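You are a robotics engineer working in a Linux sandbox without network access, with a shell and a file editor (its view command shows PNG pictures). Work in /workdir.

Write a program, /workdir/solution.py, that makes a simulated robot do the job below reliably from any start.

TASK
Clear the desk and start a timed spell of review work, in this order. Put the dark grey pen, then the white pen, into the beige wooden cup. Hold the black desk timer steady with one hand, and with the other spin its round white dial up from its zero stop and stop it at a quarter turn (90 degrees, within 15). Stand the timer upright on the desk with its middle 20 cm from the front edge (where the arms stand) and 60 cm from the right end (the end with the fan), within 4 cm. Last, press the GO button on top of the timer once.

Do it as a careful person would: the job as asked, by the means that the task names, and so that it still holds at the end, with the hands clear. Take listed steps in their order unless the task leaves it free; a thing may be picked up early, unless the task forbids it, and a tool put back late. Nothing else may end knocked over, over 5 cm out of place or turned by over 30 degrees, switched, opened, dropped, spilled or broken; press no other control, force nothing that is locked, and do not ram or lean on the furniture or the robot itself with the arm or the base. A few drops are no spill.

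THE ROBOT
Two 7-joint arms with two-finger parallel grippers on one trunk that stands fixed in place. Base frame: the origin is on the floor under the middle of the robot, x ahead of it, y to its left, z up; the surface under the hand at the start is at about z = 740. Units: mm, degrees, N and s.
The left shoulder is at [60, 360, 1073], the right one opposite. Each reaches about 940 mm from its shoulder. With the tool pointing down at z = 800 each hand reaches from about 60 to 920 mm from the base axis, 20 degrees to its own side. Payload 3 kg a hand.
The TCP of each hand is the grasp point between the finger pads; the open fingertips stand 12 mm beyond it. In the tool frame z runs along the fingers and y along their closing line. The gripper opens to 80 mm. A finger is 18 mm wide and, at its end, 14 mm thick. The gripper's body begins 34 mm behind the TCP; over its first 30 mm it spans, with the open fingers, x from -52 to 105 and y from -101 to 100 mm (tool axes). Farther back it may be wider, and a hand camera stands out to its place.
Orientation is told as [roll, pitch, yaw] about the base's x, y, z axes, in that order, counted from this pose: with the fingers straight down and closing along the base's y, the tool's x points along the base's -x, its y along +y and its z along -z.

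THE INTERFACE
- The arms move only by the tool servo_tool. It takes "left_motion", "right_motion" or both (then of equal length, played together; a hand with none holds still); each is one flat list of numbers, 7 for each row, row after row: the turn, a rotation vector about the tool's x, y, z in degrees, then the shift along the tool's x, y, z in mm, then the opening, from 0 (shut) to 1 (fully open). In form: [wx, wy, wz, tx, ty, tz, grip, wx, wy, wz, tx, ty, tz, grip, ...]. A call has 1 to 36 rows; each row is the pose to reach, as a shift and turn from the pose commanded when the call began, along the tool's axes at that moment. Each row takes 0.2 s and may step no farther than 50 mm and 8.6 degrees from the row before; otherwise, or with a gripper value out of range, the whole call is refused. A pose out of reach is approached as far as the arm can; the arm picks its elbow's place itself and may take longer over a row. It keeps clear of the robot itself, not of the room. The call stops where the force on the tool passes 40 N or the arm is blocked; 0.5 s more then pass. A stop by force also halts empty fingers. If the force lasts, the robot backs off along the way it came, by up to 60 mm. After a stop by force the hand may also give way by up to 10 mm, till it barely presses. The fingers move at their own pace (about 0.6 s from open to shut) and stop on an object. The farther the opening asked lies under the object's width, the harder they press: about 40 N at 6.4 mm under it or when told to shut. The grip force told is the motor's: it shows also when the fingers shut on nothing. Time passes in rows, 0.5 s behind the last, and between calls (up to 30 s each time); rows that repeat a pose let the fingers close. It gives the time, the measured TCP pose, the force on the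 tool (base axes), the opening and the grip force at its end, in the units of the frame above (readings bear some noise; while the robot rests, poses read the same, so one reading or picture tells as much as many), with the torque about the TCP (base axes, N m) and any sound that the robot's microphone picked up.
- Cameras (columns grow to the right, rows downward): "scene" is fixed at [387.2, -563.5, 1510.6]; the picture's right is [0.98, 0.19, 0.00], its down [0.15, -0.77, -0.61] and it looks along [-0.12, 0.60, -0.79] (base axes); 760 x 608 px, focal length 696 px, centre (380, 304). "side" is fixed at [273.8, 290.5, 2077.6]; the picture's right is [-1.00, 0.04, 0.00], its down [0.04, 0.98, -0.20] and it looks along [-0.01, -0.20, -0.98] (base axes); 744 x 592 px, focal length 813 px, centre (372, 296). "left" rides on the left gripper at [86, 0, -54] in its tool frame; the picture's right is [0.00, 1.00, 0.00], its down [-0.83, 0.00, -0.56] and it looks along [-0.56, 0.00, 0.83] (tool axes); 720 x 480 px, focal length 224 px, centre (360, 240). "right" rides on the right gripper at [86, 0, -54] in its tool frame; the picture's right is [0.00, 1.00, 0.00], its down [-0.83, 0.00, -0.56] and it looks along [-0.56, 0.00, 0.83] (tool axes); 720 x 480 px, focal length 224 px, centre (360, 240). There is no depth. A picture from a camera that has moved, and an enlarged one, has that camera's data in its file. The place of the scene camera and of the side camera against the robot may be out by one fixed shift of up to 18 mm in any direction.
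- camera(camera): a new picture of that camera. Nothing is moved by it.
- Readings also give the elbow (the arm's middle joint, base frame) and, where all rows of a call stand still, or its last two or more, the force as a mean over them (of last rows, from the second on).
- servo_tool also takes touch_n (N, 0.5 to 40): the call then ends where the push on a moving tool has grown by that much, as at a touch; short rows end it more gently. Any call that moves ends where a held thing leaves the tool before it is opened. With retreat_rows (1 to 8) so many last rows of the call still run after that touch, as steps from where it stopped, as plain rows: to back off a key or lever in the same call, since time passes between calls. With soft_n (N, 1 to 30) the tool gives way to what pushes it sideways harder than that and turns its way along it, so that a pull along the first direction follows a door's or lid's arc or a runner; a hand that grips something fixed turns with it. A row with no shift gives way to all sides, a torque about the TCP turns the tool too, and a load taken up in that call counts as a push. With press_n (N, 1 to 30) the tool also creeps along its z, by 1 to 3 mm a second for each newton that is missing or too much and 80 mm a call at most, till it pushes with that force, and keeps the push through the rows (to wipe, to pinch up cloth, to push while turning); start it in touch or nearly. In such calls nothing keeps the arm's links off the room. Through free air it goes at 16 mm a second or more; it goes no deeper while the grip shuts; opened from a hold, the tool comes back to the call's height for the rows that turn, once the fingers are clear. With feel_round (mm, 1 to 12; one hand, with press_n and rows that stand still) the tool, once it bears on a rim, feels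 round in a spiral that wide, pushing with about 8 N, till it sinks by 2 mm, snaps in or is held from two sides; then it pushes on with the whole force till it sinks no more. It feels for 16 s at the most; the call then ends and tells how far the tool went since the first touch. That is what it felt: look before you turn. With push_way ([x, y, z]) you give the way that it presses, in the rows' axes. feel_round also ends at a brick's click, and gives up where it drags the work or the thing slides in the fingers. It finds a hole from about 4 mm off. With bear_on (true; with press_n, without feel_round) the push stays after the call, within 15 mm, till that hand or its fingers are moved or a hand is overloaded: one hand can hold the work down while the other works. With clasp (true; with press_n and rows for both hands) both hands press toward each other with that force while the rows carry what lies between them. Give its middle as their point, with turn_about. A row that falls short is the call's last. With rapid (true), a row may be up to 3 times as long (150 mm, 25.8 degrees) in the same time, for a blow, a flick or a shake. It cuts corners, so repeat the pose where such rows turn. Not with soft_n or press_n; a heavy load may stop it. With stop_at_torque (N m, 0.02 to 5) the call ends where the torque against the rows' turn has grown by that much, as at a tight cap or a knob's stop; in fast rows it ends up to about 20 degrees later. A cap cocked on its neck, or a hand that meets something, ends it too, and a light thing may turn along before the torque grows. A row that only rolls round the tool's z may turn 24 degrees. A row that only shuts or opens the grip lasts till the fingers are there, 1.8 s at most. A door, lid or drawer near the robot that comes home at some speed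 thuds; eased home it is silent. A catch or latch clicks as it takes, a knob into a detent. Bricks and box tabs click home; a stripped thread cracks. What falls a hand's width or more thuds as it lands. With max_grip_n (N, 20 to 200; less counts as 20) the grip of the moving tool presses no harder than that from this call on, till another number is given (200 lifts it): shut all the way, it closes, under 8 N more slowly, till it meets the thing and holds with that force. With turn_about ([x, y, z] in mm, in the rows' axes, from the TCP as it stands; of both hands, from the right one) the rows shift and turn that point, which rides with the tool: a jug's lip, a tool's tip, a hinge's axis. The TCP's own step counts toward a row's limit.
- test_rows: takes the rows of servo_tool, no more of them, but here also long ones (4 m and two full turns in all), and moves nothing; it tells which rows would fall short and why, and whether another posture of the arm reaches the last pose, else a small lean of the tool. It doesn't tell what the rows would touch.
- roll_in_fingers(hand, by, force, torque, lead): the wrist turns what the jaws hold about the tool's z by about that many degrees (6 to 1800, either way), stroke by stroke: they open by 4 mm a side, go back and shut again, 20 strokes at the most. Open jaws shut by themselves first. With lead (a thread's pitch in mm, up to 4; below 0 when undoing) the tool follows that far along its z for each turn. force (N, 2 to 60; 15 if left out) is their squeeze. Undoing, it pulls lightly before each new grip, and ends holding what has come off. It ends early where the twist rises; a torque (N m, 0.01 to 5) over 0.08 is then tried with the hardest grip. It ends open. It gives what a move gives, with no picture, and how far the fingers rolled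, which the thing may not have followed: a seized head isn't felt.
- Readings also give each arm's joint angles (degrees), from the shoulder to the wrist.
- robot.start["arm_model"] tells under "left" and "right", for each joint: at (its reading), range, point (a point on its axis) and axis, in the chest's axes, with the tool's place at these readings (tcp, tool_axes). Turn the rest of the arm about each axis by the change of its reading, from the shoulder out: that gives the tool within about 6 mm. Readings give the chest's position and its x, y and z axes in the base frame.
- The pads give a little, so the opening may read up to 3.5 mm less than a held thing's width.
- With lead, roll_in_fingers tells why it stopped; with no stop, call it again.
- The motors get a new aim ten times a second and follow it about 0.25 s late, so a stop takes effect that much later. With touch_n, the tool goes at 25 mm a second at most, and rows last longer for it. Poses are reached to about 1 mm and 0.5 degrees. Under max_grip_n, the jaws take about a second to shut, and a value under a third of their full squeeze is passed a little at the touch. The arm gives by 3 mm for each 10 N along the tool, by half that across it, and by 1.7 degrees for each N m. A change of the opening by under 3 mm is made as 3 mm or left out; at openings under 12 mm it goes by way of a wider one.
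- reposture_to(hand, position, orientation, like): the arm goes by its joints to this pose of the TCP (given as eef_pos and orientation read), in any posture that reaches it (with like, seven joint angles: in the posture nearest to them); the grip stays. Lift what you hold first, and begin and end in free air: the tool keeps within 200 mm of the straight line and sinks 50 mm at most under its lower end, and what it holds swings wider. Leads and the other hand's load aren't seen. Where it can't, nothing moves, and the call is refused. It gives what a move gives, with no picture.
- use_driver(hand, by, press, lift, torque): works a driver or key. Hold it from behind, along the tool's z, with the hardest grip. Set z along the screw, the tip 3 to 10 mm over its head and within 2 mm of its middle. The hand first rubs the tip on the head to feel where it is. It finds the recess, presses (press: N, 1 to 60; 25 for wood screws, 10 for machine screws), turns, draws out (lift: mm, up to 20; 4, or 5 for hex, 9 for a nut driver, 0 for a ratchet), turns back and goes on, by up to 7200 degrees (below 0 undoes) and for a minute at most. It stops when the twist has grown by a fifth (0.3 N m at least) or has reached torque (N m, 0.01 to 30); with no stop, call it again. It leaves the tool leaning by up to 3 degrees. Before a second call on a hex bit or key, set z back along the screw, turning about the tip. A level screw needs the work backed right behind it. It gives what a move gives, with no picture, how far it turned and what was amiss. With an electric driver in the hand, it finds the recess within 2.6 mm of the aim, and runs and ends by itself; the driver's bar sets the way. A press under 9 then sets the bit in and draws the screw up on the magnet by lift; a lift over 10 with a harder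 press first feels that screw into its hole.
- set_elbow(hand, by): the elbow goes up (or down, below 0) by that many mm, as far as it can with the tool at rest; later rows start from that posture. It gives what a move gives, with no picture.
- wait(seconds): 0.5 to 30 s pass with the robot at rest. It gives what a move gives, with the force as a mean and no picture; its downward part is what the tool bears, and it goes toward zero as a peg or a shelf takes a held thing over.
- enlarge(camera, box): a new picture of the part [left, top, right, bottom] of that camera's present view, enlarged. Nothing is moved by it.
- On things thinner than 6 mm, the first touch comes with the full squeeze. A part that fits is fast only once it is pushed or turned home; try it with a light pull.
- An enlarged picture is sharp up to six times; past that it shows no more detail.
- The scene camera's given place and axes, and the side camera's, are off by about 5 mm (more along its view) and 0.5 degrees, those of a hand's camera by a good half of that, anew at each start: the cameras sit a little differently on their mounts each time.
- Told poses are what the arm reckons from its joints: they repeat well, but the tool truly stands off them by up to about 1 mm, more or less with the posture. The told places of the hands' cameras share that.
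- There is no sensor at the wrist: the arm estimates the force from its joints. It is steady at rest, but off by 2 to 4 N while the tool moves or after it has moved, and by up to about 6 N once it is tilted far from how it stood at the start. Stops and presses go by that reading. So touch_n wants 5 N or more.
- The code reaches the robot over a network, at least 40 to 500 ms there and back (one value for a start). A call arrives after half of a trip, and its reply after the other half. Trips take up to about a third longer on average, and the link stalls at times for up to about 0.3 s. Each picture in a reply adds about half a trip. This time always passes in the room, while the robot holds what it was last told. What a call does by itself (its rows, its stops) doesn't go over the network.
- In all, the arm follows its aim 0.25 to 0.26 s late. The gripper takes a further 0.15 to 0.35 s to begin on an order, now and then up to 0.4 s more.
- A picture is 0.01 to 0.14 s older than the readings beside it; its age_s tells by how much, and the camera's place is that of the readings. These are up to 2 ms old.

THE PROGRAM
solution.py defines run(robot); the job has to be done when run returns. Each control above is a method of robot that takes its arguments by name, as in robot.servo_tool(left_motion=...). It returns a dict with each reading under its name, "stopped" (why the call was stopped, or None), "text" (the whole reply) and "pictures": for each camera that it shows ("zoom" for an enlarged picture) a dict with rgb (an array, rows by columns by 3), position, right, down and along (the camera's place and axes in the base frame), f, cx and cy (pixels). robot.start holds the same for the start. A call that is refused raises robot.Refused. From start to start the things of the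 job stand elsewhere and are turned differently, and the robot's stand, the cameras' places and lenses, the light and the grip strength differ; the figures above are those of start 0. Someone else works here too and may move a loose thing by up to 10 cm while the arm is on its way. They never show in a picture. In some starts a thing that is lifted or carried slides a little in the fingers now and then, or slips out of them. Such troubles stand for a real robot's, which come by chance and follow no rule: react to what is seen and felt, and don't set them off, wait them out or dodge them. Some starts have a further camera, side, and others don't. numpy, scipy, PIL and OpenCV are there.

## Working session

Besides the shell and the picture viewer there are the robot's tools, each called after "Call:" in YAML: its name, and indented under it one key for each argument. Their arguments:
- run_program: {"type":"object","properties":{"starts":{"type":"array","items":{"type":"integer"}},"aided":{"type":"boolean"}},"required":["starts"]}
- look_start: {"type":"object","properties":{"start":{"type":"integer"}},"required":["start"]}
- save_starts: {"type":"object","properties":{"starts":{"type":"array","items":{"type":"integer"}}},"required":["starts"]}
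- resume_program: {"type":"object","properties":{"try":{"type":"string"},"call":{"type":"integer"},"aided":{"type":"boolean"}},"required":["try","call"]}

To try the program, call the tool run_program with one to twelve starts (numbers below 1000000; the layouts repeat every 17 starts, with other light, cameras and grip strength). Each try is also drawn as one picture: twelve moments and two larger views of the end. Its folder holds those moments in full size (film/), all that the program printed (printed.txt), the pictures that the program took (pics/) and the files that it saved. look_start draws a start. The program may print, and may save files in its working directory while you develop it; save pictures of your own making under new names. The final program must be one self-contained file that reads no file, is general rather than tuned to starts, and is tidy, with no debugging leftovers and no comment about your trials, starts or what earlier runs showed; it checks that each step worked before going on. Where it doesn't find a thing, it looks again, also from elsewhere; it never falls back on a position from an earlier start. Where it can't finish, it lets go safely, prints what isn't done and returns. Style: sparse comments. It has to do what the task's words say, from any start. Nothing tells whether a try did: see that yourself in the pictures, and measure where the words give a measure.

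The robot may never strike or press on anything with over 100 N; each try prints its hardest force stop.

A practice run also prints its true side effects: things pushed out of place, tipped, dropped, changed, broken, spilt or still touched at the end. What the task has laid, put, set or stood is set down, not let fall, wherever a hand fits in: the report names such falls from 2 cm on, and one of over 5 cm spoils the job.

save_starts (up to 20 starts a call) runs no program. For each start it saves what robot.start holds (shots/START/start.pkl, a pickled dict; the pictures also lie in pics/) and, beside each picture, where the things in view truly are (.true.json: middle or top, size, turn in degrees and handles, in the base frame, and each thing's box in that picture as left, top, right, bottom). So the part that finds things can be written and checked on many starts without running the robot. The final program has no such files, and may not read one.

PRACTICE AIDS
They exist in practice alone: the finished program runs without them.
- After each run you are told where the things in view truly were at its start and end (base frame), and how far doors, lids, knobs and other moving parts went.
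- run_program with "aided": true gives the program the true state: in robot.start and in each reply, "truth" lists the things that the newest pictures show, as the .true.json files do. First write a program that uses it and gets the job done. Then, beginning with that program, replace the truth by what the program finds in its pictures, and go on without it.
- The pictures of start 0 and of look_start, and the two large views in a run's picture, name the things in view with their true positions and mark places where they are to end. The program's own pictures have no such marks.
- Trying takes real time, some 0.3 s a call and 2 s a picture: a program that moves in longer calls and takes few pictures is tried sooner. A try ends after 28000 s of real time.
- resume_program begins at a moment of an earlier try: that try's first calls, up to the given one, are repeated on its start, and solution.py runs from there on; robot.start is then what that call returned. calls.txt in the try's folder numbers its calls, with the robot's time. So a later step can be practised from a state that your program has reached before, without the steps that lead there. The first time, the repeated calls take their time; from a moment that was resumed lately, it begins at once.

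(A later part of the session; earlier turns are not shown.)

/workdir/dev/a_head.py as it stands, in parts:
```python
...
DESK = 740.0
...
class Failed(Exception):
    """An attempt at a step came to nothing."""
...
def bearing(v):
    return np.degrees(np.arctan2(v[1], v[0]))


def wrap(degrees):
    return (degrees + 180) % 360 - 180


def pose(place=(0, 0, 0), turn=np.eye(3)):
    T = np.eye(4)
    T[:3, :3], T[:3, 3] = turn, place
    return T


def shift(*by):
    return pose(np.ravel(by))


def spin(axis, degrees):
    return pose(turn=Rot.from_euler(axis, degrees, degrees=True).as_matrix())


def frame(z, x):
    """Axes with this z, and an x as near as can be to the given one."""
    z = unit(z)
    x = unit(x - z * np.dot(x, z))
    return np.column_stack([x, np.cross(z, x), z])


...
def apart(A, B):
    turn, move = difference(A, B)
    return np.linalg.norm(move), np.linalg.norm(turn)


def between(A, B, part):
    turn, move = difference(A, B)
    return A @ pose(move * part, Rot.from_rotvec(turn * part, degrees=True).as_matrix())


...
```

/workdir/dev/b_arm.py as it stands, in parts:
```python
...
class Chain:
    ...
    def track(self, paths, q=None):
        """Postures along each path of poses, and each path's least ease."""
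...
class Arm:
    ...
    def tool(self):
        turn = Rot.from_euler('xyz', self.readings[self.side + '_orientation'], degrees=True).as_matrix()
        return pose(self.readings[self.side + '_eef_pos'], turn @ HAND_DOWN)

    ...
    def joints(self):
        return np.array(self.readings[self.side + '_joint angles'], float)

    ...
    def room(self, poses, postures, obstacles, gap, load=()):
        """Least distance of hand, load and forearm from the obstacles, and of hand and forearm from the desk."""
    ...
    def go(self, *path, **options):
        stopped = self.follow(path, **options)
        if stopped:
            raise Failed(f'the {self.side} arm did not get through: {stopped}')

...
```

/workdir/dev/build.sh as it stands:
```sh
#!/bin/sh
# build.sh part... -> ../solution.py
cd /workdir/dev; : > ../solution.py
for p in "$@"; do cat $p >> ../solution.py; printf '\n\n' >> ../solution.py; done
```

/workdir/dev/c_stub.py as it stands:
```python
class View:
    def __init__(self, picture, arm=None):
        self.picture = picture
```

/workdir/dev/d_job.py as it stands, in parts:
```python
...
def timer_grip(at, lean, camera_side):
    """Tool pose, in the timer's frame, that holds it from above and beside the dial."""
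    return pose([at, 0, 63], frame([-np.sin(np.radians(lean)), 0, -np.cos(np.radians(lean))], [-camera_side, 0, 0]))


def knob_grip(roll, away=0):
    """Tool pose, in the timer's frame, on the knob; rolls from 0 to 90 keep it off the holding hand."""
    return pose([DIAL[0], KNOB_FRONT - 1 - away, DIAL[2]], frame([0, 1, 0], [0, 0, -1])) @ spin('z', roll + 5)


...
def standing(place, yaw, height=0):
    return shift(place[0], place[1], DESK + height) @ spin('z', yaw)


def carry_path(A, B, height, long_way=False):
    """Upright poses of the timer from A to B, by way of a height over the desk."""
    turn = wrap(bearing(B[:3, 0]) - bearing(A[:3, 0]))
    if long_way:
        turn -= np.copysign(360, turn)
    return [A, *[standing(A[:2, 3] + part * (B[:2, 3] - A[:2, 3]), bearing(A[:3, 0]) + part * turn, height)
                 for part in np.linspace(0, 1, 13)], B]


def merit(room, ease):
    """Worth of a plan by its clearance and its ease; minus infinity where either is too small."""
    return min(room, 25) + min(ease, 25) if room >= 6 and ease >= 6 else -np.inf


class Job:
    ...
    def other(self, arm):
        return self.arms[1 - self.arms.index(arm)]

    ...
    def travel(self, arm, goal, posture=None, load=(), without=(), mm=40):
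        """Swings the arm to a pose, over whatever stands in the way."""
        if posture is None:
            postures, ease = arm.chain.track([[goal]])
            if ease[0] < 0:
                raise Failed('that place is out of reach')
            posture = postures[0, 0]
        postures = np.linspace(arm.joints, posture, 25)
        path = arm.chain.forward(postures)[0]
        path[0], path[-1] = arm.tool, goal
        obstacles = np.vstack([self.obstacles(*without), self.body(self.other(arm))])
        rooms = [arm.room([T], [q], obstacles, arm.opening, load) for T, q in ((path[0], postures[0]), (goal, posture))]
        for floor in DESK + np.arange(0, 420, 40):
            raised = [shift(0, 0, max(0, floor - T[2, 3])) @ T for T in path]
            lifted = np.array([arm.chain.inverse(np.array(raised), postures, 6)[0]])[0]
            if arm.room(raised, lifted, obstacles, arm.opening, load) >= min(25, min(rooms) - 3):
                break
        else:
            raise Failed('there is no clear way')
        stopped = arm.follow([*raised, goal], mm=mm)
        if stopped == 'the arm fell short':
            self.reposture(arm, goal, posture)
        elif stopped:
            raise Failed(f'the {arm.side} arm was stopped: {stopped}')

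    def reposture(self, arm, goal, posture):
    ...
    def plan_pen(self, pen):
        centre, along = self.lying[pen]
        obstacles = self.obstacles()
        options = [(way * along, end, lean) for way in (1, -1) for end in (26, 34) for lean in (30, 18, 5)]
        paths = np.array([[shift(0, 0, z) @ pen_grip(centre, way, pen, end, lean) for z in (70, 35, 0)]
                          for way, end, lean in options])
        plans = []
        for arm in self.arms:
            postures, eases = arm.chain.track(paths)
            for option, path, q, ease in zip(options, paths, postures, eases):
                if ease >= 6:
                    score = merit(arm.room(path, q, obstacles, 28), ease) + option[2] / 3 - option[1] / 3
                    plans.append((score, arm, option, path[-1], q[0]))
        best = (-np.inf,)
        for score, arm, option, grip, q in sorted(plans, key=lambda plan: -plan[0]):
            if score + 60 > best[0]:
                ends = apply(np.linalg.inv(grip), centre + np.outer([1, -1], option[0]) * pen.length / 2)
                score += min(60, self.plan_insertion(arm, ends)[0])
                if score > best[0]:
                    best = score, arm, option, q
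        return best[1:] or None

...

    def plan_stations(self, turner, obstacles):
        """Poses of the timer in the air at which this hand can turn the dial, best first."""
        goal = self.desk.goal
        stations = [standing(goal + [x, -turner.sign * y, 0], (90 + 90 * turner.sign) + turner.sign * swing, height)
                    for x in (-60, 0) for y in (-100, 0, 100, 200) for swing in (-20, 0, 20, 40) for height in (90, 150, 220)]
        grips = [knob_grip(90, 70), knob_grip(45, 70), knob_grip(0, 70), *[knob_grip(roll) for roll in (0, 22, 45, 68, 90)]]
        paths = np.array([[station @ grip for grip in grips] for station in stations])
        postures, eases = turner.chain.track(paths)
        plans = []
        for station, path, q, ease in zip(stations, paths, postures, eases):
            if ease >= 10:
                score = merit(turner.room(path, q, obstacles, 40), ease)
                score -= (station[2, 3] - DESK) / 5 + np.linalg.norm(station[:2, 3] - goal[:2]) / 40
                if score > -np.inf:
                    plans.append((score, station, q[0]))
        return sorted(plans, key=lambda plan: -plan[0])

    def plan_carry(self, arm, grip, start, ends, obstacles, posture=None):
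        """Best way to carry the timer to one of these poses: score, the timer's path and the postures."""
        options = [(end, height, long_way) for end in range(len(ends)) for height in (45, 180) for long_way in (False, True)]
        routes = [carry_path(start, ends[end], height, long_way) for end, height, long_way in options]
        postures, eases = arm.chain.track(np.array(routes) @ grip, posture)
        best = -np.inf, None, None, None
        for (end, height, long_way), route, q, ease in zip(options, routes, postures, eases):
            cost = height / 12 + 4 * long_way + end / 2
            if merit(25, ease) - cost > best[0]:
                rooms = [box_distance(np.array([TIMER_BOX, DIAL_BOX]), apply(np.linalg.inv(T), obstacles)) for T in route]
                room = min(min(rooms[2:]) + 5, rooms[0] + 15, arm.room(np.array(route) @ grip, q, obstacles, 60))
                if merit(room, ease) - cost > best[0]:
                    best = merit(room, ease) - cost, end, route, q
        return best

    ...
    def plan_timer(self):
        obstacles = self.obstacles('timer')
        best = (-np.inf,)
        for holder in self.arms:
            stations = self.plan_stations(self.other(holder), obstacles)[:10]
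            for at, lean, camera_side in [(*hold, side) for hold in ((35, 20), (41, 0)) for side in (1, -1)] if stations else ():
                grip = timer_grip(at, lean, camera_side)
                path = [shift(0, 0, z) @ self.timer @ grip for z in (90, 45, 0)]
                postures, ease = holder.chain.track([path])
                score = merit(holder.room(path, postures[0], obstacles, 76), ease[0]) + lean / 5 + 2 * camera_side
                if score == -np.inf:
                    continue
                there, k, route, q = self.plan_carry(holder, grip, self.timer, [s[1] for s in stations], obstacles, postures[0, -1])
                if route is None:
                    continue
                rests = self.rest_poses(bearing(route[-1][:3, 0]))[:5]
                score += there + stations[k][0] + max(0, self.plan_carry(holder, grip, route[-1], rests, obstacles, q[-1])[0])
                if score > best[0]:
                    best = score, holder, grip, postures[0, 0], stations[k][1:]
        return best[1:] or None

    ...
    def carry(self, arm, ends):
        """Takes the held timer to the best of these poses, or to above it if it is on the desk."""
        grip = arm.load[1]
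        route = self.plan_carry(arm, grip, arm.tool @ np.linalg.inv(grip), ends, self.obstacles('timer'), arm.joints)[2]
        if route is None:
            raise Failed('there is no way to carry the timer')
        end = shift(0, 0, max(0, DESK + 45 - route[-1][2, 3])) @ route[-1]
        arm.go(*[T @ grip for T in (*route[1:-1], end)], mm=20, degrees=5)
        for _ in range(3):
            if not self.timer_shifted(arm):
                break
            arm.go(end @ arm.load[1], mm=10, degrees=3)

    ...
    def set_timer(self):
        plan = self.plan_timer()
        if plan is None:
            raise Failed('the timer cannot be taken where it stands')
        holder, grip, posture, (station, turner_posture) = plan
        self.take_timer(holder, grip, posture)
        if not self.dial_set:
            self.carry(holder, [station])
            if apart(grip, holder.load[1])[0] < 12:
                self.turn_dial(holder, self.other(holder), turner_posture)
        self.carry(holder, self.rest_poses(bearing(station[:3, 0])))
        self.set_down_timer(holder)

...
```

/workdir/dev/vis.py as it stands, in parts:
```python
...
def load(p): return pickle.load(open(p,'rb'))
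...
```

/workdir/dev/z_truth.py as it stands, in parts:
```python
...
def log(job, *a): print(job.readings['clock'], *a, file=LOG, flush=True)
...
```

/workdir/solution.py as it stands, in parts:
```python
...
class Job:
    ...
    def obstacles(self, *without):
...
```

Call:
run_program:
  starts: [5,6,7,8]
  aided: true

```text
start 5: the program ran to its end; ended at 222 s after 145 calls; force stops 0; side effects: timer tipped; picture: runs/009_start5/film.png
truly, at the start (base frame, mm): pen middle [547.0, 253.0, 744.0], turned 109.0 degrees; wooden pen cup middle [446.0, -281.0, 782.0], turned -171.0 degrees; pen middle [385.0, 31.0, 745.0], turned -139.0 degrees; desk timer middle [509.0, 81.0, 782.0], turned -43.0 degrees; timer dial middle [469.0, 79.0, 784.0], turned to 0.0 degrees (shut 0.0, open 300.0); desk front strip top [420.0, 250.0, 740.0], turned -90.0 degrees; timer start button middle [531.0, 61.0, 823.0], slid to -0.0 (shut 0.0, open 2.0); rubber stamp middle [670.0, -380.0, 779.0], turned -85.0 degrees; right arrow key middle [724.0, 260.0, 746.0], slid to -0.0 (shut 0.0, open 1.0); right shift key middle [743.0, 261.0, 747.0], slid to -0.0 (shut 0.0, open 1.0); up arrow key middle [741.0, 283.0, 747.0], slid to -0.0 (shut 0.0, open 1.0); note sheet middle [702.0, 369.0, 749.0], its own corners [[685.0, 261.0, 743.0], [803.0, 326.0, 752.0], [719.0, 477.0, 752.0], [602.0, 411.0, 741.0]], 100% lying open; enter key middle [762.0, 268.0, 748.0], slid to -0.0 (shut 0.0, open 1.0); quote key middle [759.0, 294.0, 748.0], slid to -0.0 (shut 0.0, open 1.0); highlighter middle [855.0, -140.0, 749.0], turned -75.0 degrees; booklet middle [693.0, 382.0, 747.0], its own corners [[689.0, 256.0, 743.0], [696.0, 260.0, 745.0], [584.0, 438.0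, 740.0], [578.0, 434.0, 740.0]], 52% lying open
truly, at the end (base frame, mm): pen middle [437.0, -284.0, 804.0], turned -146.0 degrees; wooden pen cup middle [446.0, -281.0, 782.0], turned -171.0 degrees; pen middle [446.0, -291.0, 800.0], turned -148.0 degrees; desk timer middle [514.0, -11.0, 776.0], turned 32.0 degrees; timer dial middle [487.0, -30.0, 754.0], turned to 89.4 degrees (shut 0.0, open 300.0); desk front strip top [420.0, 250.0, 740.0], turned -90.0 degrees; timer start button middle [561.0, -31.0, 769.0], slid to -0.0 (shut 0.0, open 2.0)
truly, parts that move: timer dial turns from 0 (shut) to 300 (open) degrees: 0 at the start, 0 to 90.1 on the way, 89.4 at the end; timer start button slides from 0 (shut) to 2 (open) mm: -0 at the start, -0 to -0 on the way, -0 at the end; right arrow key slides from 0 (shut) to 1 (open) mm: -0 at the start, -0 to -0 on the way, -0 at the end; right shift key slides from 0 (shut) to 1 (open) mm: -0 at the start, -0 to -0 on the way, -0 at the end; up arrow key slides from 0 (shut) to 1 (open) mm: -0 at the start, -0 to -0 on the way, -0 at the end; enter key slides from 0 (shut) to 1 (open) mm: -0 at the start, -0 to -0 on the way, -0 at the end; quote key slides from 0 (shut) to 1 (open) mm: -0 at the start, -0 to -0 on the way, -0 at the end; left bracket key slides from 0 (shut) to 1 (open) mm: -0 at the start, -0 to -0 on the way, -0 at the end
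158.6 tend_timer it slipped out of the fingers
169.7 tend_timer the timer lies
179.6 tend_timer the timer lies
189.5 tend_timer the timer lies
199.1 tend_timer the timer lies
208.8 tend_timer the timer lies
218.4 tend_timer the timer lies
True True False

start 6: the program ran to its end; ended at 236 s after 148 calls; force stops 0; side effects: none; picture: runs/009_start6/film.png
truly, at the start (base frame, mm): pen middle [406.0, 200.0, 744.0], turned 152.0 degrees; wooden pen cup middle [458.0, -176.0, 782.0], turned -90.0 degrees; pen middle [337.0, -337.0, 745.0], turned -52.0 degrees; desk timer middle [519.0, -61.0, 782.0], turned 83.0 degrees; timer dial middle [544.0, -92.0, 784.0], turned to 0.0 degrees (shut 0.0, open 300.0); desk front strip top [420.0, 250.0, 740.0], turned -90.0 degrees; timer start button middle [522.0, -31.0, 823.0], slid to -0.0 (shut 0.0, open 2.0); rubber stamp middle [670.0, -380.0, 779.0], turned -85.0 degrees; index card middle [640.0, -540.0, 740.0], turned -6.0 degrees
truly, at the end (base frame, mm): pen middle [460.0, -193.0, 811.0], turned 98.0 degrees; wooden pen cup middle [458.0, -176.0, 782.0], turned -90.0 degrees; pen middle [469.0, -189.0, 806.0], turned 94.0 degrees; desk timer middle [490.0, -50.0, 782.0], turned 90.0 degrees; timer dial middle [518.0, -78.0, 784.0], turned to 89.6 degrees (shut 0.0, open 300.0); desk front strip top [420.0, 250.0, 740.0], turned -90.0 degrees; timer start button middle [490.0, -20.0, 823.0], slid to -0.0 (shut 0.0, open 2.0)
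truly, parts that move: timer dial turns from 0 (shut) to 300 (open) degrees: 0 at the start, 0 to 89.7 on the way, 89.6 at the end; timer start button slides from 0 (shut) to 2 (open) mm: -0 at the start, -0 to 1.3 on the way, -0 at the end; right arrow key slides from 0 (shut) to 1 (open) mm: -0 at the start, -0 to -0 on the way, -0 at the end; right shift key slides from 0 (shut) to 1 (open) mm: -0 at the start, -0 to -0 on the way, -0 at the end; up arrow key slides from 0 (shut) to 1 (open) mm: -0 at the start, -0 to -0 on the way, -0 at the end; enter key slides from 0 (shut) to 1 (open) mm: -0 at the start, -0 to -0 on the way, -0 at the end; quote key slides from 0 (shut) to 1 (open) mm: -0 at the start, -0 to -0 on the way, -0 at the end; hash key slides from 0 (shut) to 1 (open) mm: -0 at the start, -0 to -0 on the way, -0 at the end
11.0 put_in_cup pen moved [-39.  49.   0.]
139.0 tend_timer it slipped out of the fingers
True True True

start 7: the program ran to its end; ended at 200 s after 119 calls; force stops 0; side effects: none; picture: runs/009_start7/film.png
truly, at the start (base frame, mm): pen middle [428.0, 318.0, 744.0], turned 88.0 degrees; wooden pen cup middle [538.0, -280.0, 782.0], turned -3.0 degrees; pen middle [383.0, -307.0, 745.0], turned -94.0 degrees; desk timer middle [515.0, -76.0, 782.0], turned -20.0 degrees; timer dial middle [479.0, -93.0, 784.0], turned to 0.0 degrees (shut 0.0, open 300.0); desk front strip top [420.0, 250.0, 740.0], turned -90.0 degrees; timer start button middle [543.0, -86.0, 823.0], slid to -0.0 (shut 0.0, open 2.0); rubber stamp middle [670.0, -380.0, 779.0], turned -85.0 degrees; index card middle [640.0, -540.0, 740.0], turned -6.0 degrees
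truly, at the end (base frame, mm): pen middle [530.0, -295.0, 811.0], turned 60.0 degrees; wooden pen cup middle [538.0, -280.0, 782.0], turned -3.0 degrees; pen middle [530.0, -278.0, 802.0], turned 4.0 degrees; desk timer middle [491.0, -49.0, 782.0], turned 0.0 degrees; timer dial middle [463.0, -77.0, 784.0], turned to 89.7 degrees (shut 0.0, open 300.0); desk front strip top [420.0, 250.0, 740.0], turned -90.0 degrees; timer start button middle [521.0, -49.0, 823.0], slid to -0.0 (shut 0.0, open 2.0)
truly, parts that move: timer dial turns from 0 (shut) to 300 (open) degrees: 0 at the start, 0 to 89.7 on the way, 89.7 at the end; timer start button slides from 0 (shut) to 2 (open) mm: -0 at the start, -0 to 1.3 on the way, -0 at the end; down arrow key slides from 0 (shut) to 1 (open) mm: -0 at the start, -0 to -0 on the way, -0 at the end; right arrow key slides from 0 (shut) to 1 (open) mm: -0 at the start, -0 to -0 on the way, -0 at the end; up arrow key slides from 0 (shut) to 1 (open) mm: -0 at the start, -0 to -0 on the way, -0 at the end; right shift key slides from 0 (shut) to 1 (open) mm: -0 at the start, -0 to -0 on the way, -0 at the end; quote key slides from 0 (shut) to 1 (open) mm: -0 at the start, -0 to -0 on the way, -0 at the end; enter key slides from 0 (shut) to 1 (open) mm: -0 at the start, -0 to -0 on the way, -0 at the end
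True True True

start 8: the program ran to its end; ended at 361 s after 181 calls; force stops 0; side effects: none; picture: runs/009_start8/film.png
truly, at the start (base frame, mm): pen middle [418.0, 339.0, 744.0], turned -170.0 degrees; wooden pen cup middle [429.0, -288.0, 782.0], turned -165.0 degrees; pen middle [349.0, 25.0, 745.0], turned 100.0 degrees; desk timer middle [375.0, -127.0, 782.0], turned 80.0 degrees; timer dial middle [398.0, -159.0, 784.0], turned to 0.0 degrees (shut 0.0, open 300.0); desk front strip top [370.0, 250.0, 740.0], turned -90.0 degrees; timer start button middle [380.0, -97.0, 823.0], slid to -0.0 (shut 0.0, open 2.0); rubber stamp middle [620.0, -380.0, 779.0], turned -85.0 degrees; index card middle [590.0, -540.0, 740.0], turned -6.0 degrees
truly, at the end (base frame, mm): pen middle [412.0, -290.0, 812.0], turned 7.0 degrees; wooden pen cup middle [429.0, -288.0, 782.0], turned -165.0 degrees; pen middle [425.0, -285.0, 799.0], turned 133.0 degrees; desk timer middle [439.0, -50.0, 782.0], turned 20.0 degrees; timer dial middle [423.0, -86.0, 784.0], turned to 89.7 degrees (shut 0.0, open 300.0); desk front strip top [370.0, 250.0, 740.0], turned -90.0 degrees; timer start button middle [468.0, -40.0, 823.0], slid to -0.0 (shut 0.0, open 2.0)
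truly, parts that move: timer dial turns from 0 (shut) to 300 (open) degrees: 0 at the start, 0 to 89.7 on the way, 89.7 at the end; timer start button slides from 0 (shut) to 2 (open) mm: -0 at the start, -0 to 1.3 on the way, -0 at the end; down arrow key slides from 0 (shut) to 1 (open) mm: -0 at the start, -0 to -0 on the way, -0 at the end; right arrow key slides from 0 (shut) to 1 (open) mm: -0 at the start, -0 to -0 on the way, -0 at the end; up arrow key slides from 0 (shut) to 1 (open) mm: -0 at the start, -0 to -0 on the way, -0 at the end; right shift key slides from 0 (shut) to 1 (open) mm: -0 at the start, -0 to -0 on the way, -0 at the end; letter z key slides from 0 (shut) to 1 (open) mm: -0 at the start, -0 to -0 on the way, -0 at the end; letter f key slides from 0 (shut) to 1 (open) mm: -0 at the start, -0 to -0 on the way, -0 at the end
28.5 put_in_cup it slipped out of the fingers
204.8 tend_timer it slipped out of the fingers
236.6 tend_timer it slipped out of the fingers
True True True
```

```bash
cd /workdir; for s in 5 6 8; do echo "== $s"; grep -v "survey\|^[0-9.]* dial" runs/009_start$s/log.txt | grep -v "STOP.*touch" | cut -c1-190 | sed 's/array//g; s/  */ /g' ; grep -A2 "TROUBLE tend_timer it" runs/009_start$s/log.txt | grep survey | cut -c1-120; done | grep -v "heldpen.*\[[- ]*0\.[0-9 ]* *-\?0\.[0-9]* *-\?0\." | head -70
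```

```text
== 5
27.4 heldpen left [1.3 1.1 1.5] 74 82 7.0 [ 26. 48. 36. 74. 29. 65. -102.]
30.7 heldpen left [1.1 0.7 1.7] 74 82 7.0 [ 26. 52. 35. 76. 28. 62. -105.]
51.9 in cup [[20.0, 16.0, 6.0], [-36.0, -24.0, 122.0]] [743.0, 865.0]
77.6 heldpen left [0.8 1. 0.1] 75 82 8.7 [ 9. 73. 74. 72. -17. 63. -81.]
102.0 in cup [[25.0, 6.0, 7.0], [-25.0, -26.0, 113.0]] [744.0, 856.0]
122.0 heldtimer left [534.8 57.9 804. ] [-0.2 0.2 0.9] [-0.5 -0.2 -0.6] 44.8 [-91. -66. 114. 104. 54. 76. -42.]
126.9 heldtimer left [522.8 62. 892.9] [-0.2 0. 1.2] [ 0.1 -0.3 -1.6] 44.8 [-88. -58. 103. 111. 66. 88. 9.]
158.6 STOP right [ 455.8 -419.6 1028.8] [-3.3, 0.6, 0.8] {} stopped in row 9 (left hand): the held thing left the tool; the comman [ 56. 16. -89. 130. 51. 105. -110.]
158.6 TROUBLE tend_timer it slipped out of the fingers [([523.3, 61.5, 893.2]), ([ 455.8, -419.6, 1028.8])] [39.2, 39.8]
169.7 TROUBLE tend_timer the timer lies [([ 320.4, 299.7, 1149.8]), ([ 319.9, -379.2, 1149.8])] [80.1, 79.8]
179.6 TROUBLE tend_timer the timer lies [([ 319.7, 299.7, 1149.8]), ([ 319.7, -380.1, 1150.1])] [80.1, 79.8]
189.5 TROUBLE tend_timer the timer lies [([ 319.8, 299.9, 1150.1]), ([ 319.7, -380. , 1150.6])] [80.1, 79.8]
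199.1 TROUBLE tend_timer the timer lies [([ 320.4, 300.6, 1150.1]), ([ 319.9, -380. , 1149.9])] [80.1, 79.8]
208.8 TROUBLE tend_timer the timer lies [([ 320.3, 300.3, 1150. ]), ([ 319.8, -379.7, 1150.1])] [80.1, 79.8]
218.4 TROUBLE tend_timer the timer lies [([ 319.6, 299.8, 1149.7]), ([ 319.5, -379.3, 1150.4])] [80.1, 79.8]
169.7 survey timer [491.9  24.4 776. ] up [ 0.5 -0.8 -0. ] front [-0.2 -0.1 -1. ] dial 89.4 cup [ 446. -281.  740.] []
== 6
11.0 TROUBLE put_in_cup pen moved [-39. 49. 0.] [([442.6, 180.7, 780.3]), ([ 250.8, -640.4, 1140.4])] [27.7, 79.9]
37.1 heldpen left [ 1.1 -0.9 0.1] 74 82 7.0 [ 26. 20. 32. 114. 85. 11. -108.]
40.3 heldpen left [ 1.5 -1.4 -0.4] 74 82 7.0 [ 26. 26. 33. 113. 98. 10. -124.]
61.0 in cup [[-2.0, 9.0, 9.0], [8.0, -41.0, 133.0]] [746.0, 876.0]
91.9 heldpen left [ 0.7 -0.7 2. ] 73 82 8.3 [ -4. 38. 62. 122. 15. -6. -58.]
95.2 heldpen left [ 1.4 -0.6 1.4] 75 82 8.3 [ -3. 45. 60. 123. 12. -12. -60.]
115.9 in cup [[10.0, 6.0, 8.0], [12.0, -32.0, 124.0]] [746.0, 867.0]
135.0 heldtimer left [523. -26. 803.4] [-0.3 -0.1 0.5] [-0.1 -0.5 -0.2] 44.8 [-85. -59. 117. 115. 91. 62. 66.]
139.0 STOP left [523.5 162. 857.4] [-0.9, -0.8, -0.5] {} stopped in row 18 (left hand): the held thing left the tool; the comma [-95. -52. 108. 120. 61. 79. -1.]
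139.0 TROUBLE tend_timer it slipped out of the fingers [([523.5, 162. , 857.4]), ([ 252. , -640.7, 1140.2])] [39.1, 79.9]
160.7 heldtimer left [507.6 136.9 802.7] [-0. 0.2 -0.3] [-0.2 0.5 0.7] 44.8 [-102. -44. 124. 123. 61. 64. 11.]
163.2 heldtimer left [522.8 162.9 892.7] [ 0.1 0. -0.4] [-0.2 -0.6 0.6] 44.8 [-99. -36. 114. 122. 47. 71. 8.]
201.1 heldtimer left [489.8 -14.2 847.7] [-0. 0.2 -0.1] [-0. 0.5 -0.3] 44.8 [-82. -42. 120. 124. 80. 49. 74.]
204.7 heldtimer left [489.7 -14.9 802.9] [0. 0.2 0. ] [-0.3 0.7 0.5] 44.8 [-86. -46. 126. 122. 86. 47. 70.]
147.9 survey timer [477.  120.  740.3] up [-0. -0.  1.] front [ 0.5 -0.9 -0. ] dial 0.1 cup [ 458. -176.  740.] []
== 8
28.5 STOP left [ 465.2 -228.6 973.8] [-0.8, -1.4, 1.3] {} stopped in row 22 (left hand): the held thing left the tool; the comma [ 28. 40. 23. 84. 34. 65. -90.]
28.5 TROUBLE put_in_cup it slipped out of the fingers [([ 465.2, -228.6, 973.8]), ([ 250.8, -640.2, 1140. ])] [0.0, 80.0]
56.4 heldpen right [ 1.2 1.2 -0.5] 2 0 7.2 [ -2. 26. 2. 137. 54. 36. 29.]
59.3 heldpen right [ 1.1 0. -0.3] 2 0 7.2 [ -1. 10. -1. 142. 44. 44. 41.]
102.5 in cup [[5.0, -0.0, 8.0], [-39.0, -4.0, 136.0]] [745.0, 878.0]
139.6 heldpen right [-1.7 -0.5 2.8] 73 82 8.5 [ -45. 3. 42. 132. 27. 92. -153.]
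174.5 in cup [[16.0, -19.0, 6.0], [-24.0, 25.0, 112.0]] [743.0, 855.0]
201.8 heldtimer left [380.4 -92.7 803.5] [-0.2 0.2 0.2] [ 0.1 -0.8 -0.1] 44.9 [ 69. 28. -12. 128. 64. 21. -100.]
204.8 STOP left [406.2 -21.3 848.6] [-2.9, 0.3, -0.4] {} stopped in row 8 (left hand): the held thing left the tool; the comman [ 63. 17. -16. 135. 51. 31. -114.]
204.8 TROUBLE tend_timer it slipped out of the fingers [([406.2, -21.3, 848.6]), ([ 250.2, -640.4, 1138.1])] [39.0, 79.8]
234.2 heldtimer left [391.9 -52.8 803. ] [-0.1 -0. -0.8] [ 0.1 -0.1 0.3] 44.9 [ 29. 26. 22. 135. 37. 10. 91.]
236.6 STOP left [400.2 -30.1 848.6] [1.0, -1.0, 1.6] {} stopped in row 5 (left hand): the held thing left the tool; the comman [ 26. 17. 22. 138. 36. 20. 86.]
236.6 TROUBLE tend_timer it slipped out of the fingers [([400.2, -30.1, 848.6]), ([ 250.3, -640.7, 1139.7])] [39.0, 79.8]
265.6 heldtimer left [392.3 -45.7 803.6] [ 0.1 0.1 -0. ] [ 0. -0.2 -0.2] 44.8 [ 29. 25. 22. 136. 40. 10. 89.]
270.9 heldtimer left [473.3 162.2 891.8] [-0.1 0. 0.3] [ 0.5 -0.4 -0.5] 44.8 [ 9. 10. 13. 134. 14. 52. 32.]
315.4 heldtimer left [471.9 -38.4 848.5] [ 0.2 -0.2 0.2] [ 0.3 0.4 -0.3] 44.8 [ 23. 29. 18. 114. 12. 49. 50.]
319.9 heldtimer left [472.2 -38.6 803.7] [ 0.2 -0.1 0.2] [ 1. 0.3 -0.5] 44.8 [ 24. 34. 17. 113. 11. 44. 50.]
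217.2 survey timer [385.  -87.  740.3] up [-0. -0.  1.] front [ 1.  -0.2 -0. ] dial 0.1 cup [ 429. -288.  740.] []
248.2 survey timer [386.  -80.  740.3] up [-0. -0.  1.] front [ 1.  -0.2 -0. ] dial 0.1 cup [ 429. -288.  740.] []
```

```bash
cd /workdir/dev; python3 - <<'E'
s=open('d_job.py').read()
s=s.replace("return pose([at, 0, 63], frame(","return pose([at, 0, 60], frame(")
a=s.index("def carry_path("); b=s.index("def merit(")
s=s[:a]+'''def carry_path(A, B, height, long_way):
    """Poses of the timer from A to B, upright and at a height over the desk in between."""
    turn = wrap(bearing(B[:3, 0]) - bearing(A[:3, 0]))
    if long_way:
        turn -= np.copysign(360, turn)
    way = [standing(A[:2, 3] + part * (B[:2, 3] - A[:2, 3]), bearing(A[:3, 0]) + part * turn, height)
           for part in np.linspace(0, 1, 13)]
    return [A, between(A, way[0], 0.5), *way, between(way[-1], B, 0.5), B]


'''+s[b:]
a=s.index("    def plan_stations("); b=s.index("    def plan_carry(")
s=s[:a]+'''    def plan_stations(self, turner, obstacles):
        """Poses of the timer, tipped back just over the desk, at which this hand can turn the dial; best first."""
        goal = self.desk.goal
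        stations = [standing(goal + [x, y, 0], 90 + turner.sign * (90 + swing), 26) @ spin('x', -40)
                    for x in (-100, -50, 0) for y in (-200, -100, 0, 100, 200, 300) for swing in (-40, -20, 0, 20, 40, 60)
                    if np.hypot(x, y) > 80]
        grips = [knob_grip(90, 70), knob_grip(45, 70), knob_grip(0, 70), *[knob_grip(roll) for roll in (0, 22, 45, 68, 90)]]
        paths = np.array([[station @ grip for grip in grips] for station in stations])
        postures, eases = turner.chain.track(paths)
        plans = []
        for station, path, q, ease in zip(stations, paths, postures, eases):
            if ease >= 10:
                score = merit(turner.room(path, q, obstacles, 40), ease) - np.linalg.norm(station[:2, 3] - goal[:2]) / 40
                if score > -np.inf:
                    plans.append((score, station, q[0]))
        return sorted(plans, key=lambda plan: -plan[0])

'''+s[b:]
s=s.replace("for height in (45, 180)","for height in (20, 170)")
s=s.replace("cost = height / 12 + 4 * long_way + end / 2","cost = height / 6 + 4 * long_way + end / 4")
s=s.replace("room = min(min(rooms[2:]) + 5,","room = min(min(rooms[3:]) + 5,")
s=s.replace("stations = self.plan_stations(self.other(holder), obstacles)[:10]","stations = self.plan_stations(self.other(holder), obstacles)[:24]")
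s=s.replace("end = shift(0, 0, max(0, DESK + 45 - route[-1][2, 3])) @ route[-1]\n        arm.go(*[T @ grip for T in (*route[1:-1], end)], mm=20, degrees=5)",
"end = shift(0, 0, max(0, DESK + 20 - route[-1][2, 3])) @ route[-1]\n        arm.go(*[T @ grip for T in (*route[1:-2], end)], mm=20, degrees=5)")
s=s.replace("if apart(grip, holder.load[1])[0] < 12:","if apart(grip, holder.load[1])[0] < 8:")
open('d_job.py','w').write(s)
E
cat t4.py; sh build.sh a_head.py b_arm.py c_stub.py d_job.py z_truth.py
```

```text
import glob,json,sys
class R: 
    Refused=RuntimeError
for s in range(17):
    R.start=pickle.load(open(f'/workdir/shots/{s}/start.pkl','rb'))
    KNOWN.clear()
    for f in glob.glob(f'/workdir/shots/{s}/pics/*.true.json'):
        for t in json.load(open(f))['things']: KNOWN[t['name'] + (str(int(t['size'][0])) if t['name'] == 'pen' else '')] = t
    job=Job(R); refresh(job)
    top=np.array(KNOWN.get('desk front strip',{'top':[420,250,740.]})['top'])
    job.desk = namedtuple('D', 'goal')(top + [70, -300, 0])
    out=[s];t=time.time()
    for pen in (GREY_PEN,WHITE_PEN):
        p=job.plan_pen(pen); out+=[p and (p[0].side,p[1][1:]),round(time.time()-t,1)]
        job.in_cup[pen]=np.array([[0,15,6.],[0,-30,132]])
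    p=job.plan_timer()
    out+=[p and (p[0].side,p[1][0,3],p[1][0,0].round(1),p[3][0][:3,3]-job.desk.goal,round(bearing(p[3][0][:3,0]))),round(time.time()-t,1)]
    print(*out)
```

```bash
cd /workdir/dev; sed -i 's/round(time.time()-t,1)\]\n    print/X/' t4.py; python3 - <<'E'
s=open('t4.py').read()
s=s.replace("    print(*out)","    if p:\n        h,g,q,(st,tq)=p; ob=job.obstacles('timer'); r=job.plan_carry(h,g,job.timer,[st],ob,h.chain.track([[job.timer@g]],q)[0][0,0]); out+=['q',q.round(),r[3][-1].round(),tq.round(),'h',r[2][5][2,3]-740,round(r[0])]\n    print(*out)")
open('t4.py','w').write(s)
E
cat ../solution.py t4.py > /tmp/t4.py; cd /tmp; python3 t4.py | sed 's/  */ /g; s/\. / /g; s/np.float64//g'
```

```text
0 ('left', (26, 30)) 0.2 ('left', (26, 18)) 1.4 ('left', (35.0), (-0.9), array([-100., 0., 26.]), 40) 2.9 q [ 52 -4 -0 158 49 20 84.] [ 33 20 12 139 126 26 -46.] [ 18 13 1 139 52 64 -55.] h 20.0 41
1 ('left', (26, 30)) 0.1 ('left', (26, 18)) 1.8 ('left', (35.0), (-0.9), array([-100., 0., 26.]), 40) 3.3 q [ 35 37 -1 89 -10 71 -25.] [ 21 20 14 139 113 28 -42.] [ 21 21 2 127 53 65 -50.] h 20.0 47
2 ('left', (26, 30)) 0.1 ('left', (26, 30)) 0.6 ('left', (35.0), (-0.9), array([-100., 0., 26.]), 40) 1.5 q [ 40 -8 1 163 55 14 93.] [ 43 16 7 145 135 28 -50.] [ 22 7 0 147 56 62 -57.] h 20.0 38
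3 ('left', (26, 30)) 0.1 ('left', (26, 30)) 1.4 ('left', (35.0), (-0.9), array([ 0., 100., 26.]), 40) 2.6 q [ 28 11 1 135 34 37 68.] [ 10 22 16 137 99 30 -37.] [ 22 29 3 113 52 67 -44.] h 20.0 47
4 ('left', (26, 30)) 0.1 ('left', (26, 5)) 1.4 ('left', (35.0), (-0.9), array([ 0., 100., 26.]), 40) 2.7 q [ 47 31 -1 101 -20 59 -50.] [ 14 25 18 132 103 26 -36.] [ 18 26 2 117 50 68 -47.] h 20.0 47
5 ('left', (26, 30)) 0.1 ('left', (26, 30)) 1.0 ('left', (35.0), (-0.9), array([ 0., 100., 26.]), 40) 2.4 q [ 34 26 -0 107 -3 66 -8.] [ 10 22 15 137 99 30 -37.] [ 22 29 3 113 52 67 -44.] h 20.0 47
6 ('left', (26, 30)) 0.1 ('left', (26, 18)) 1.0 ('left', (35.0), (-0.9), array([ 0., 100., 26.]), 40) 2.3 q [ 39 21 -0 122 35 31 92.] [ 10 22 16 137 99 30 -37.] [ 22 29 3 113 52 67 -44.] h 20.0 47
7 ('left', (26, 30)) 0.1 ('left', (26, 30)) 1.6 ('left', (35.0), (-0.9), array([ 0., 100., 26.]), 40) 3.0 q [40 43 1 79 7 77 18.] [ 11 22 15 137 99 30 -37.] [ 22 29 3 113 52 67 -44.] h 20.0 47
8 ('left', (26, 30)) 0.1 ('right', (26, 30)) 0.9 ('left', (35.0), (-0.9), array([ 0., 100., 26.]), 40) 1.8 q [ 59 14 -5 133 41 23 99.] [ 18 17 11 144 108 32 -43.] [ 25 23 2 123 56 63 -47.] h 20.0 47
9 ('right', (26, 30)) 0.1 ('left', (26, 30)) 0.7 ('left', (35.0), (-0.9), array([ 0., -100., 26.]), 20) 1.6 q [ 11 -11 0 165 -47 24 -74.] [ 21 39 23 112 70 26 -14.] [ 2 14 1 136 55 63 -53.] h 20.0 37
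10 ('left', (26, 30)) 0.1 ('right', (26, 30)) 1.0 ('left', (35.0), (-0.9), array([ 0., 100., 26.]), 0) 2.7 q [ 41 16 -3 130 -36 23 -103.] [ 10 31 10 120 51 52 -29.] [ 33 15 2 136 96 39 -46.] h 20.0 47
11 ('left', (26, 30)) 0.1 ('left', (26, 30)) 1.7 ('left', (35.0), (-0.9), array([ 0., 100., 26.]), 40) 3.0 q [ 24 1 0 149 35 37 59.] [ 17 17 11 144 108 32 -43.] [ 25 23 2 123 56 63 -47.] h 20.0 47
12 ('left', (26, 30)) 0.1 ('left', (26, 30)) 1.9 ('left', (35.0), (-0.9), array([-100., 0., 26.]), 20) 3.1 q [ 10 8 1 137 25 46 45.] [ 22 19 12 141 90 36 -38.] [ 28 7 1 147 77 51 -52.] h 20.0 47
13 ('left', (26, 30)) 0.1 ('left', (26, 30)) 2.1 ('left', (35.0), (-0.9), array([ 0., 100., 26.]), 40) 3.6 q [ 40 28 -2 107 -22 54 -56.] [ 2 25 15 132 87 33 -32.] [ 24 38 4 98 50 69 -38.] h 20.0 47
14 ('left', (26, 30)) 0.1 ('left', (26, 30)) 1.9 ('left', (35.0), (-0.9), array([ 0., -100., 26.]), 20) 2.6 q [ 26 5 -0 140 -16 52 -27.] [ 21 30 21 125 82 28 -26.] [ 11 9 1 144 63 58 -54.] h 20.0 47
15 ('left', (26, 30)) 0.1 ('left', (26, 30)) 0.8 ('left', (35.0), (-0.9), array([-100., 0., 26.]), 40) 2.3 q [45 38 -0 88 -3 74 -7.] [ 21 20 14 139 112 28 -42.] [ 21 21 2 127 53 65 -50.] h 20.0 47
16 ('left', (26, 30)) 0.1 ('right', (26, 30)) 1.6 ('left', (35.0), (-0.9), array([ 0., -100., 26.]), 20) 2.8 q [ 28 24 2 114 27 47 66.] [ 18 43 23 104 60 29 -7.] [ 1 21 2 127 53 65 -50.] h 20.0 47
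```

```bash
cd /workdir/dev; python3 - <<'E'
s=open('d_job.py').read()
s=s.replace("score = merit(arm.room(path, q, obstacles, 28), ease) + option[2] / 3 - option[1] / 3\n",
"score = merit(arm.room(path, q, obstacles, 28), ease) + option[2] / 3 - option[1] / 3\n                    score += arm.sign * (centre[1] + self.cup[1]) / 50\n")
s=s.replace("""        if stopped == 'the arm fell short':
            self.reposture(arm, goal, posture)
        elif stopped:
            raise Failed(f'the {arm.side} arm was stopped: {stopped}')
""","""        if stopped not in (None, 'the arm fell short'):
            raise Failed(f'the {arm.side} arm was stopped: {stopped}')
        if stopped or goal[2, 3] > DESK + 330 and np.abs(arm.joints - posture).max() > 40:
            self.reposture(arm, goal, posture)
""")
open('d_job.py','w').write(s)
z=open('z_truth.py').read()
z+='''
_rep = Job.reposture
def reposture(job, arm, goal, posture):
    log(job, 'REPOSTURE', arm.side, arm.tool[:3, 3], goal[:3, 3], arm.joints.round(), posture.round()); _rep(job, arm, goal, posture)
Job.reposture = reposture
'''
open('z_truth.py','w').write(z)
E
sh build.sh a_head.py b_arm.py c_stub.py d_job.py z_truth.py
```

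```text
(no output)
```

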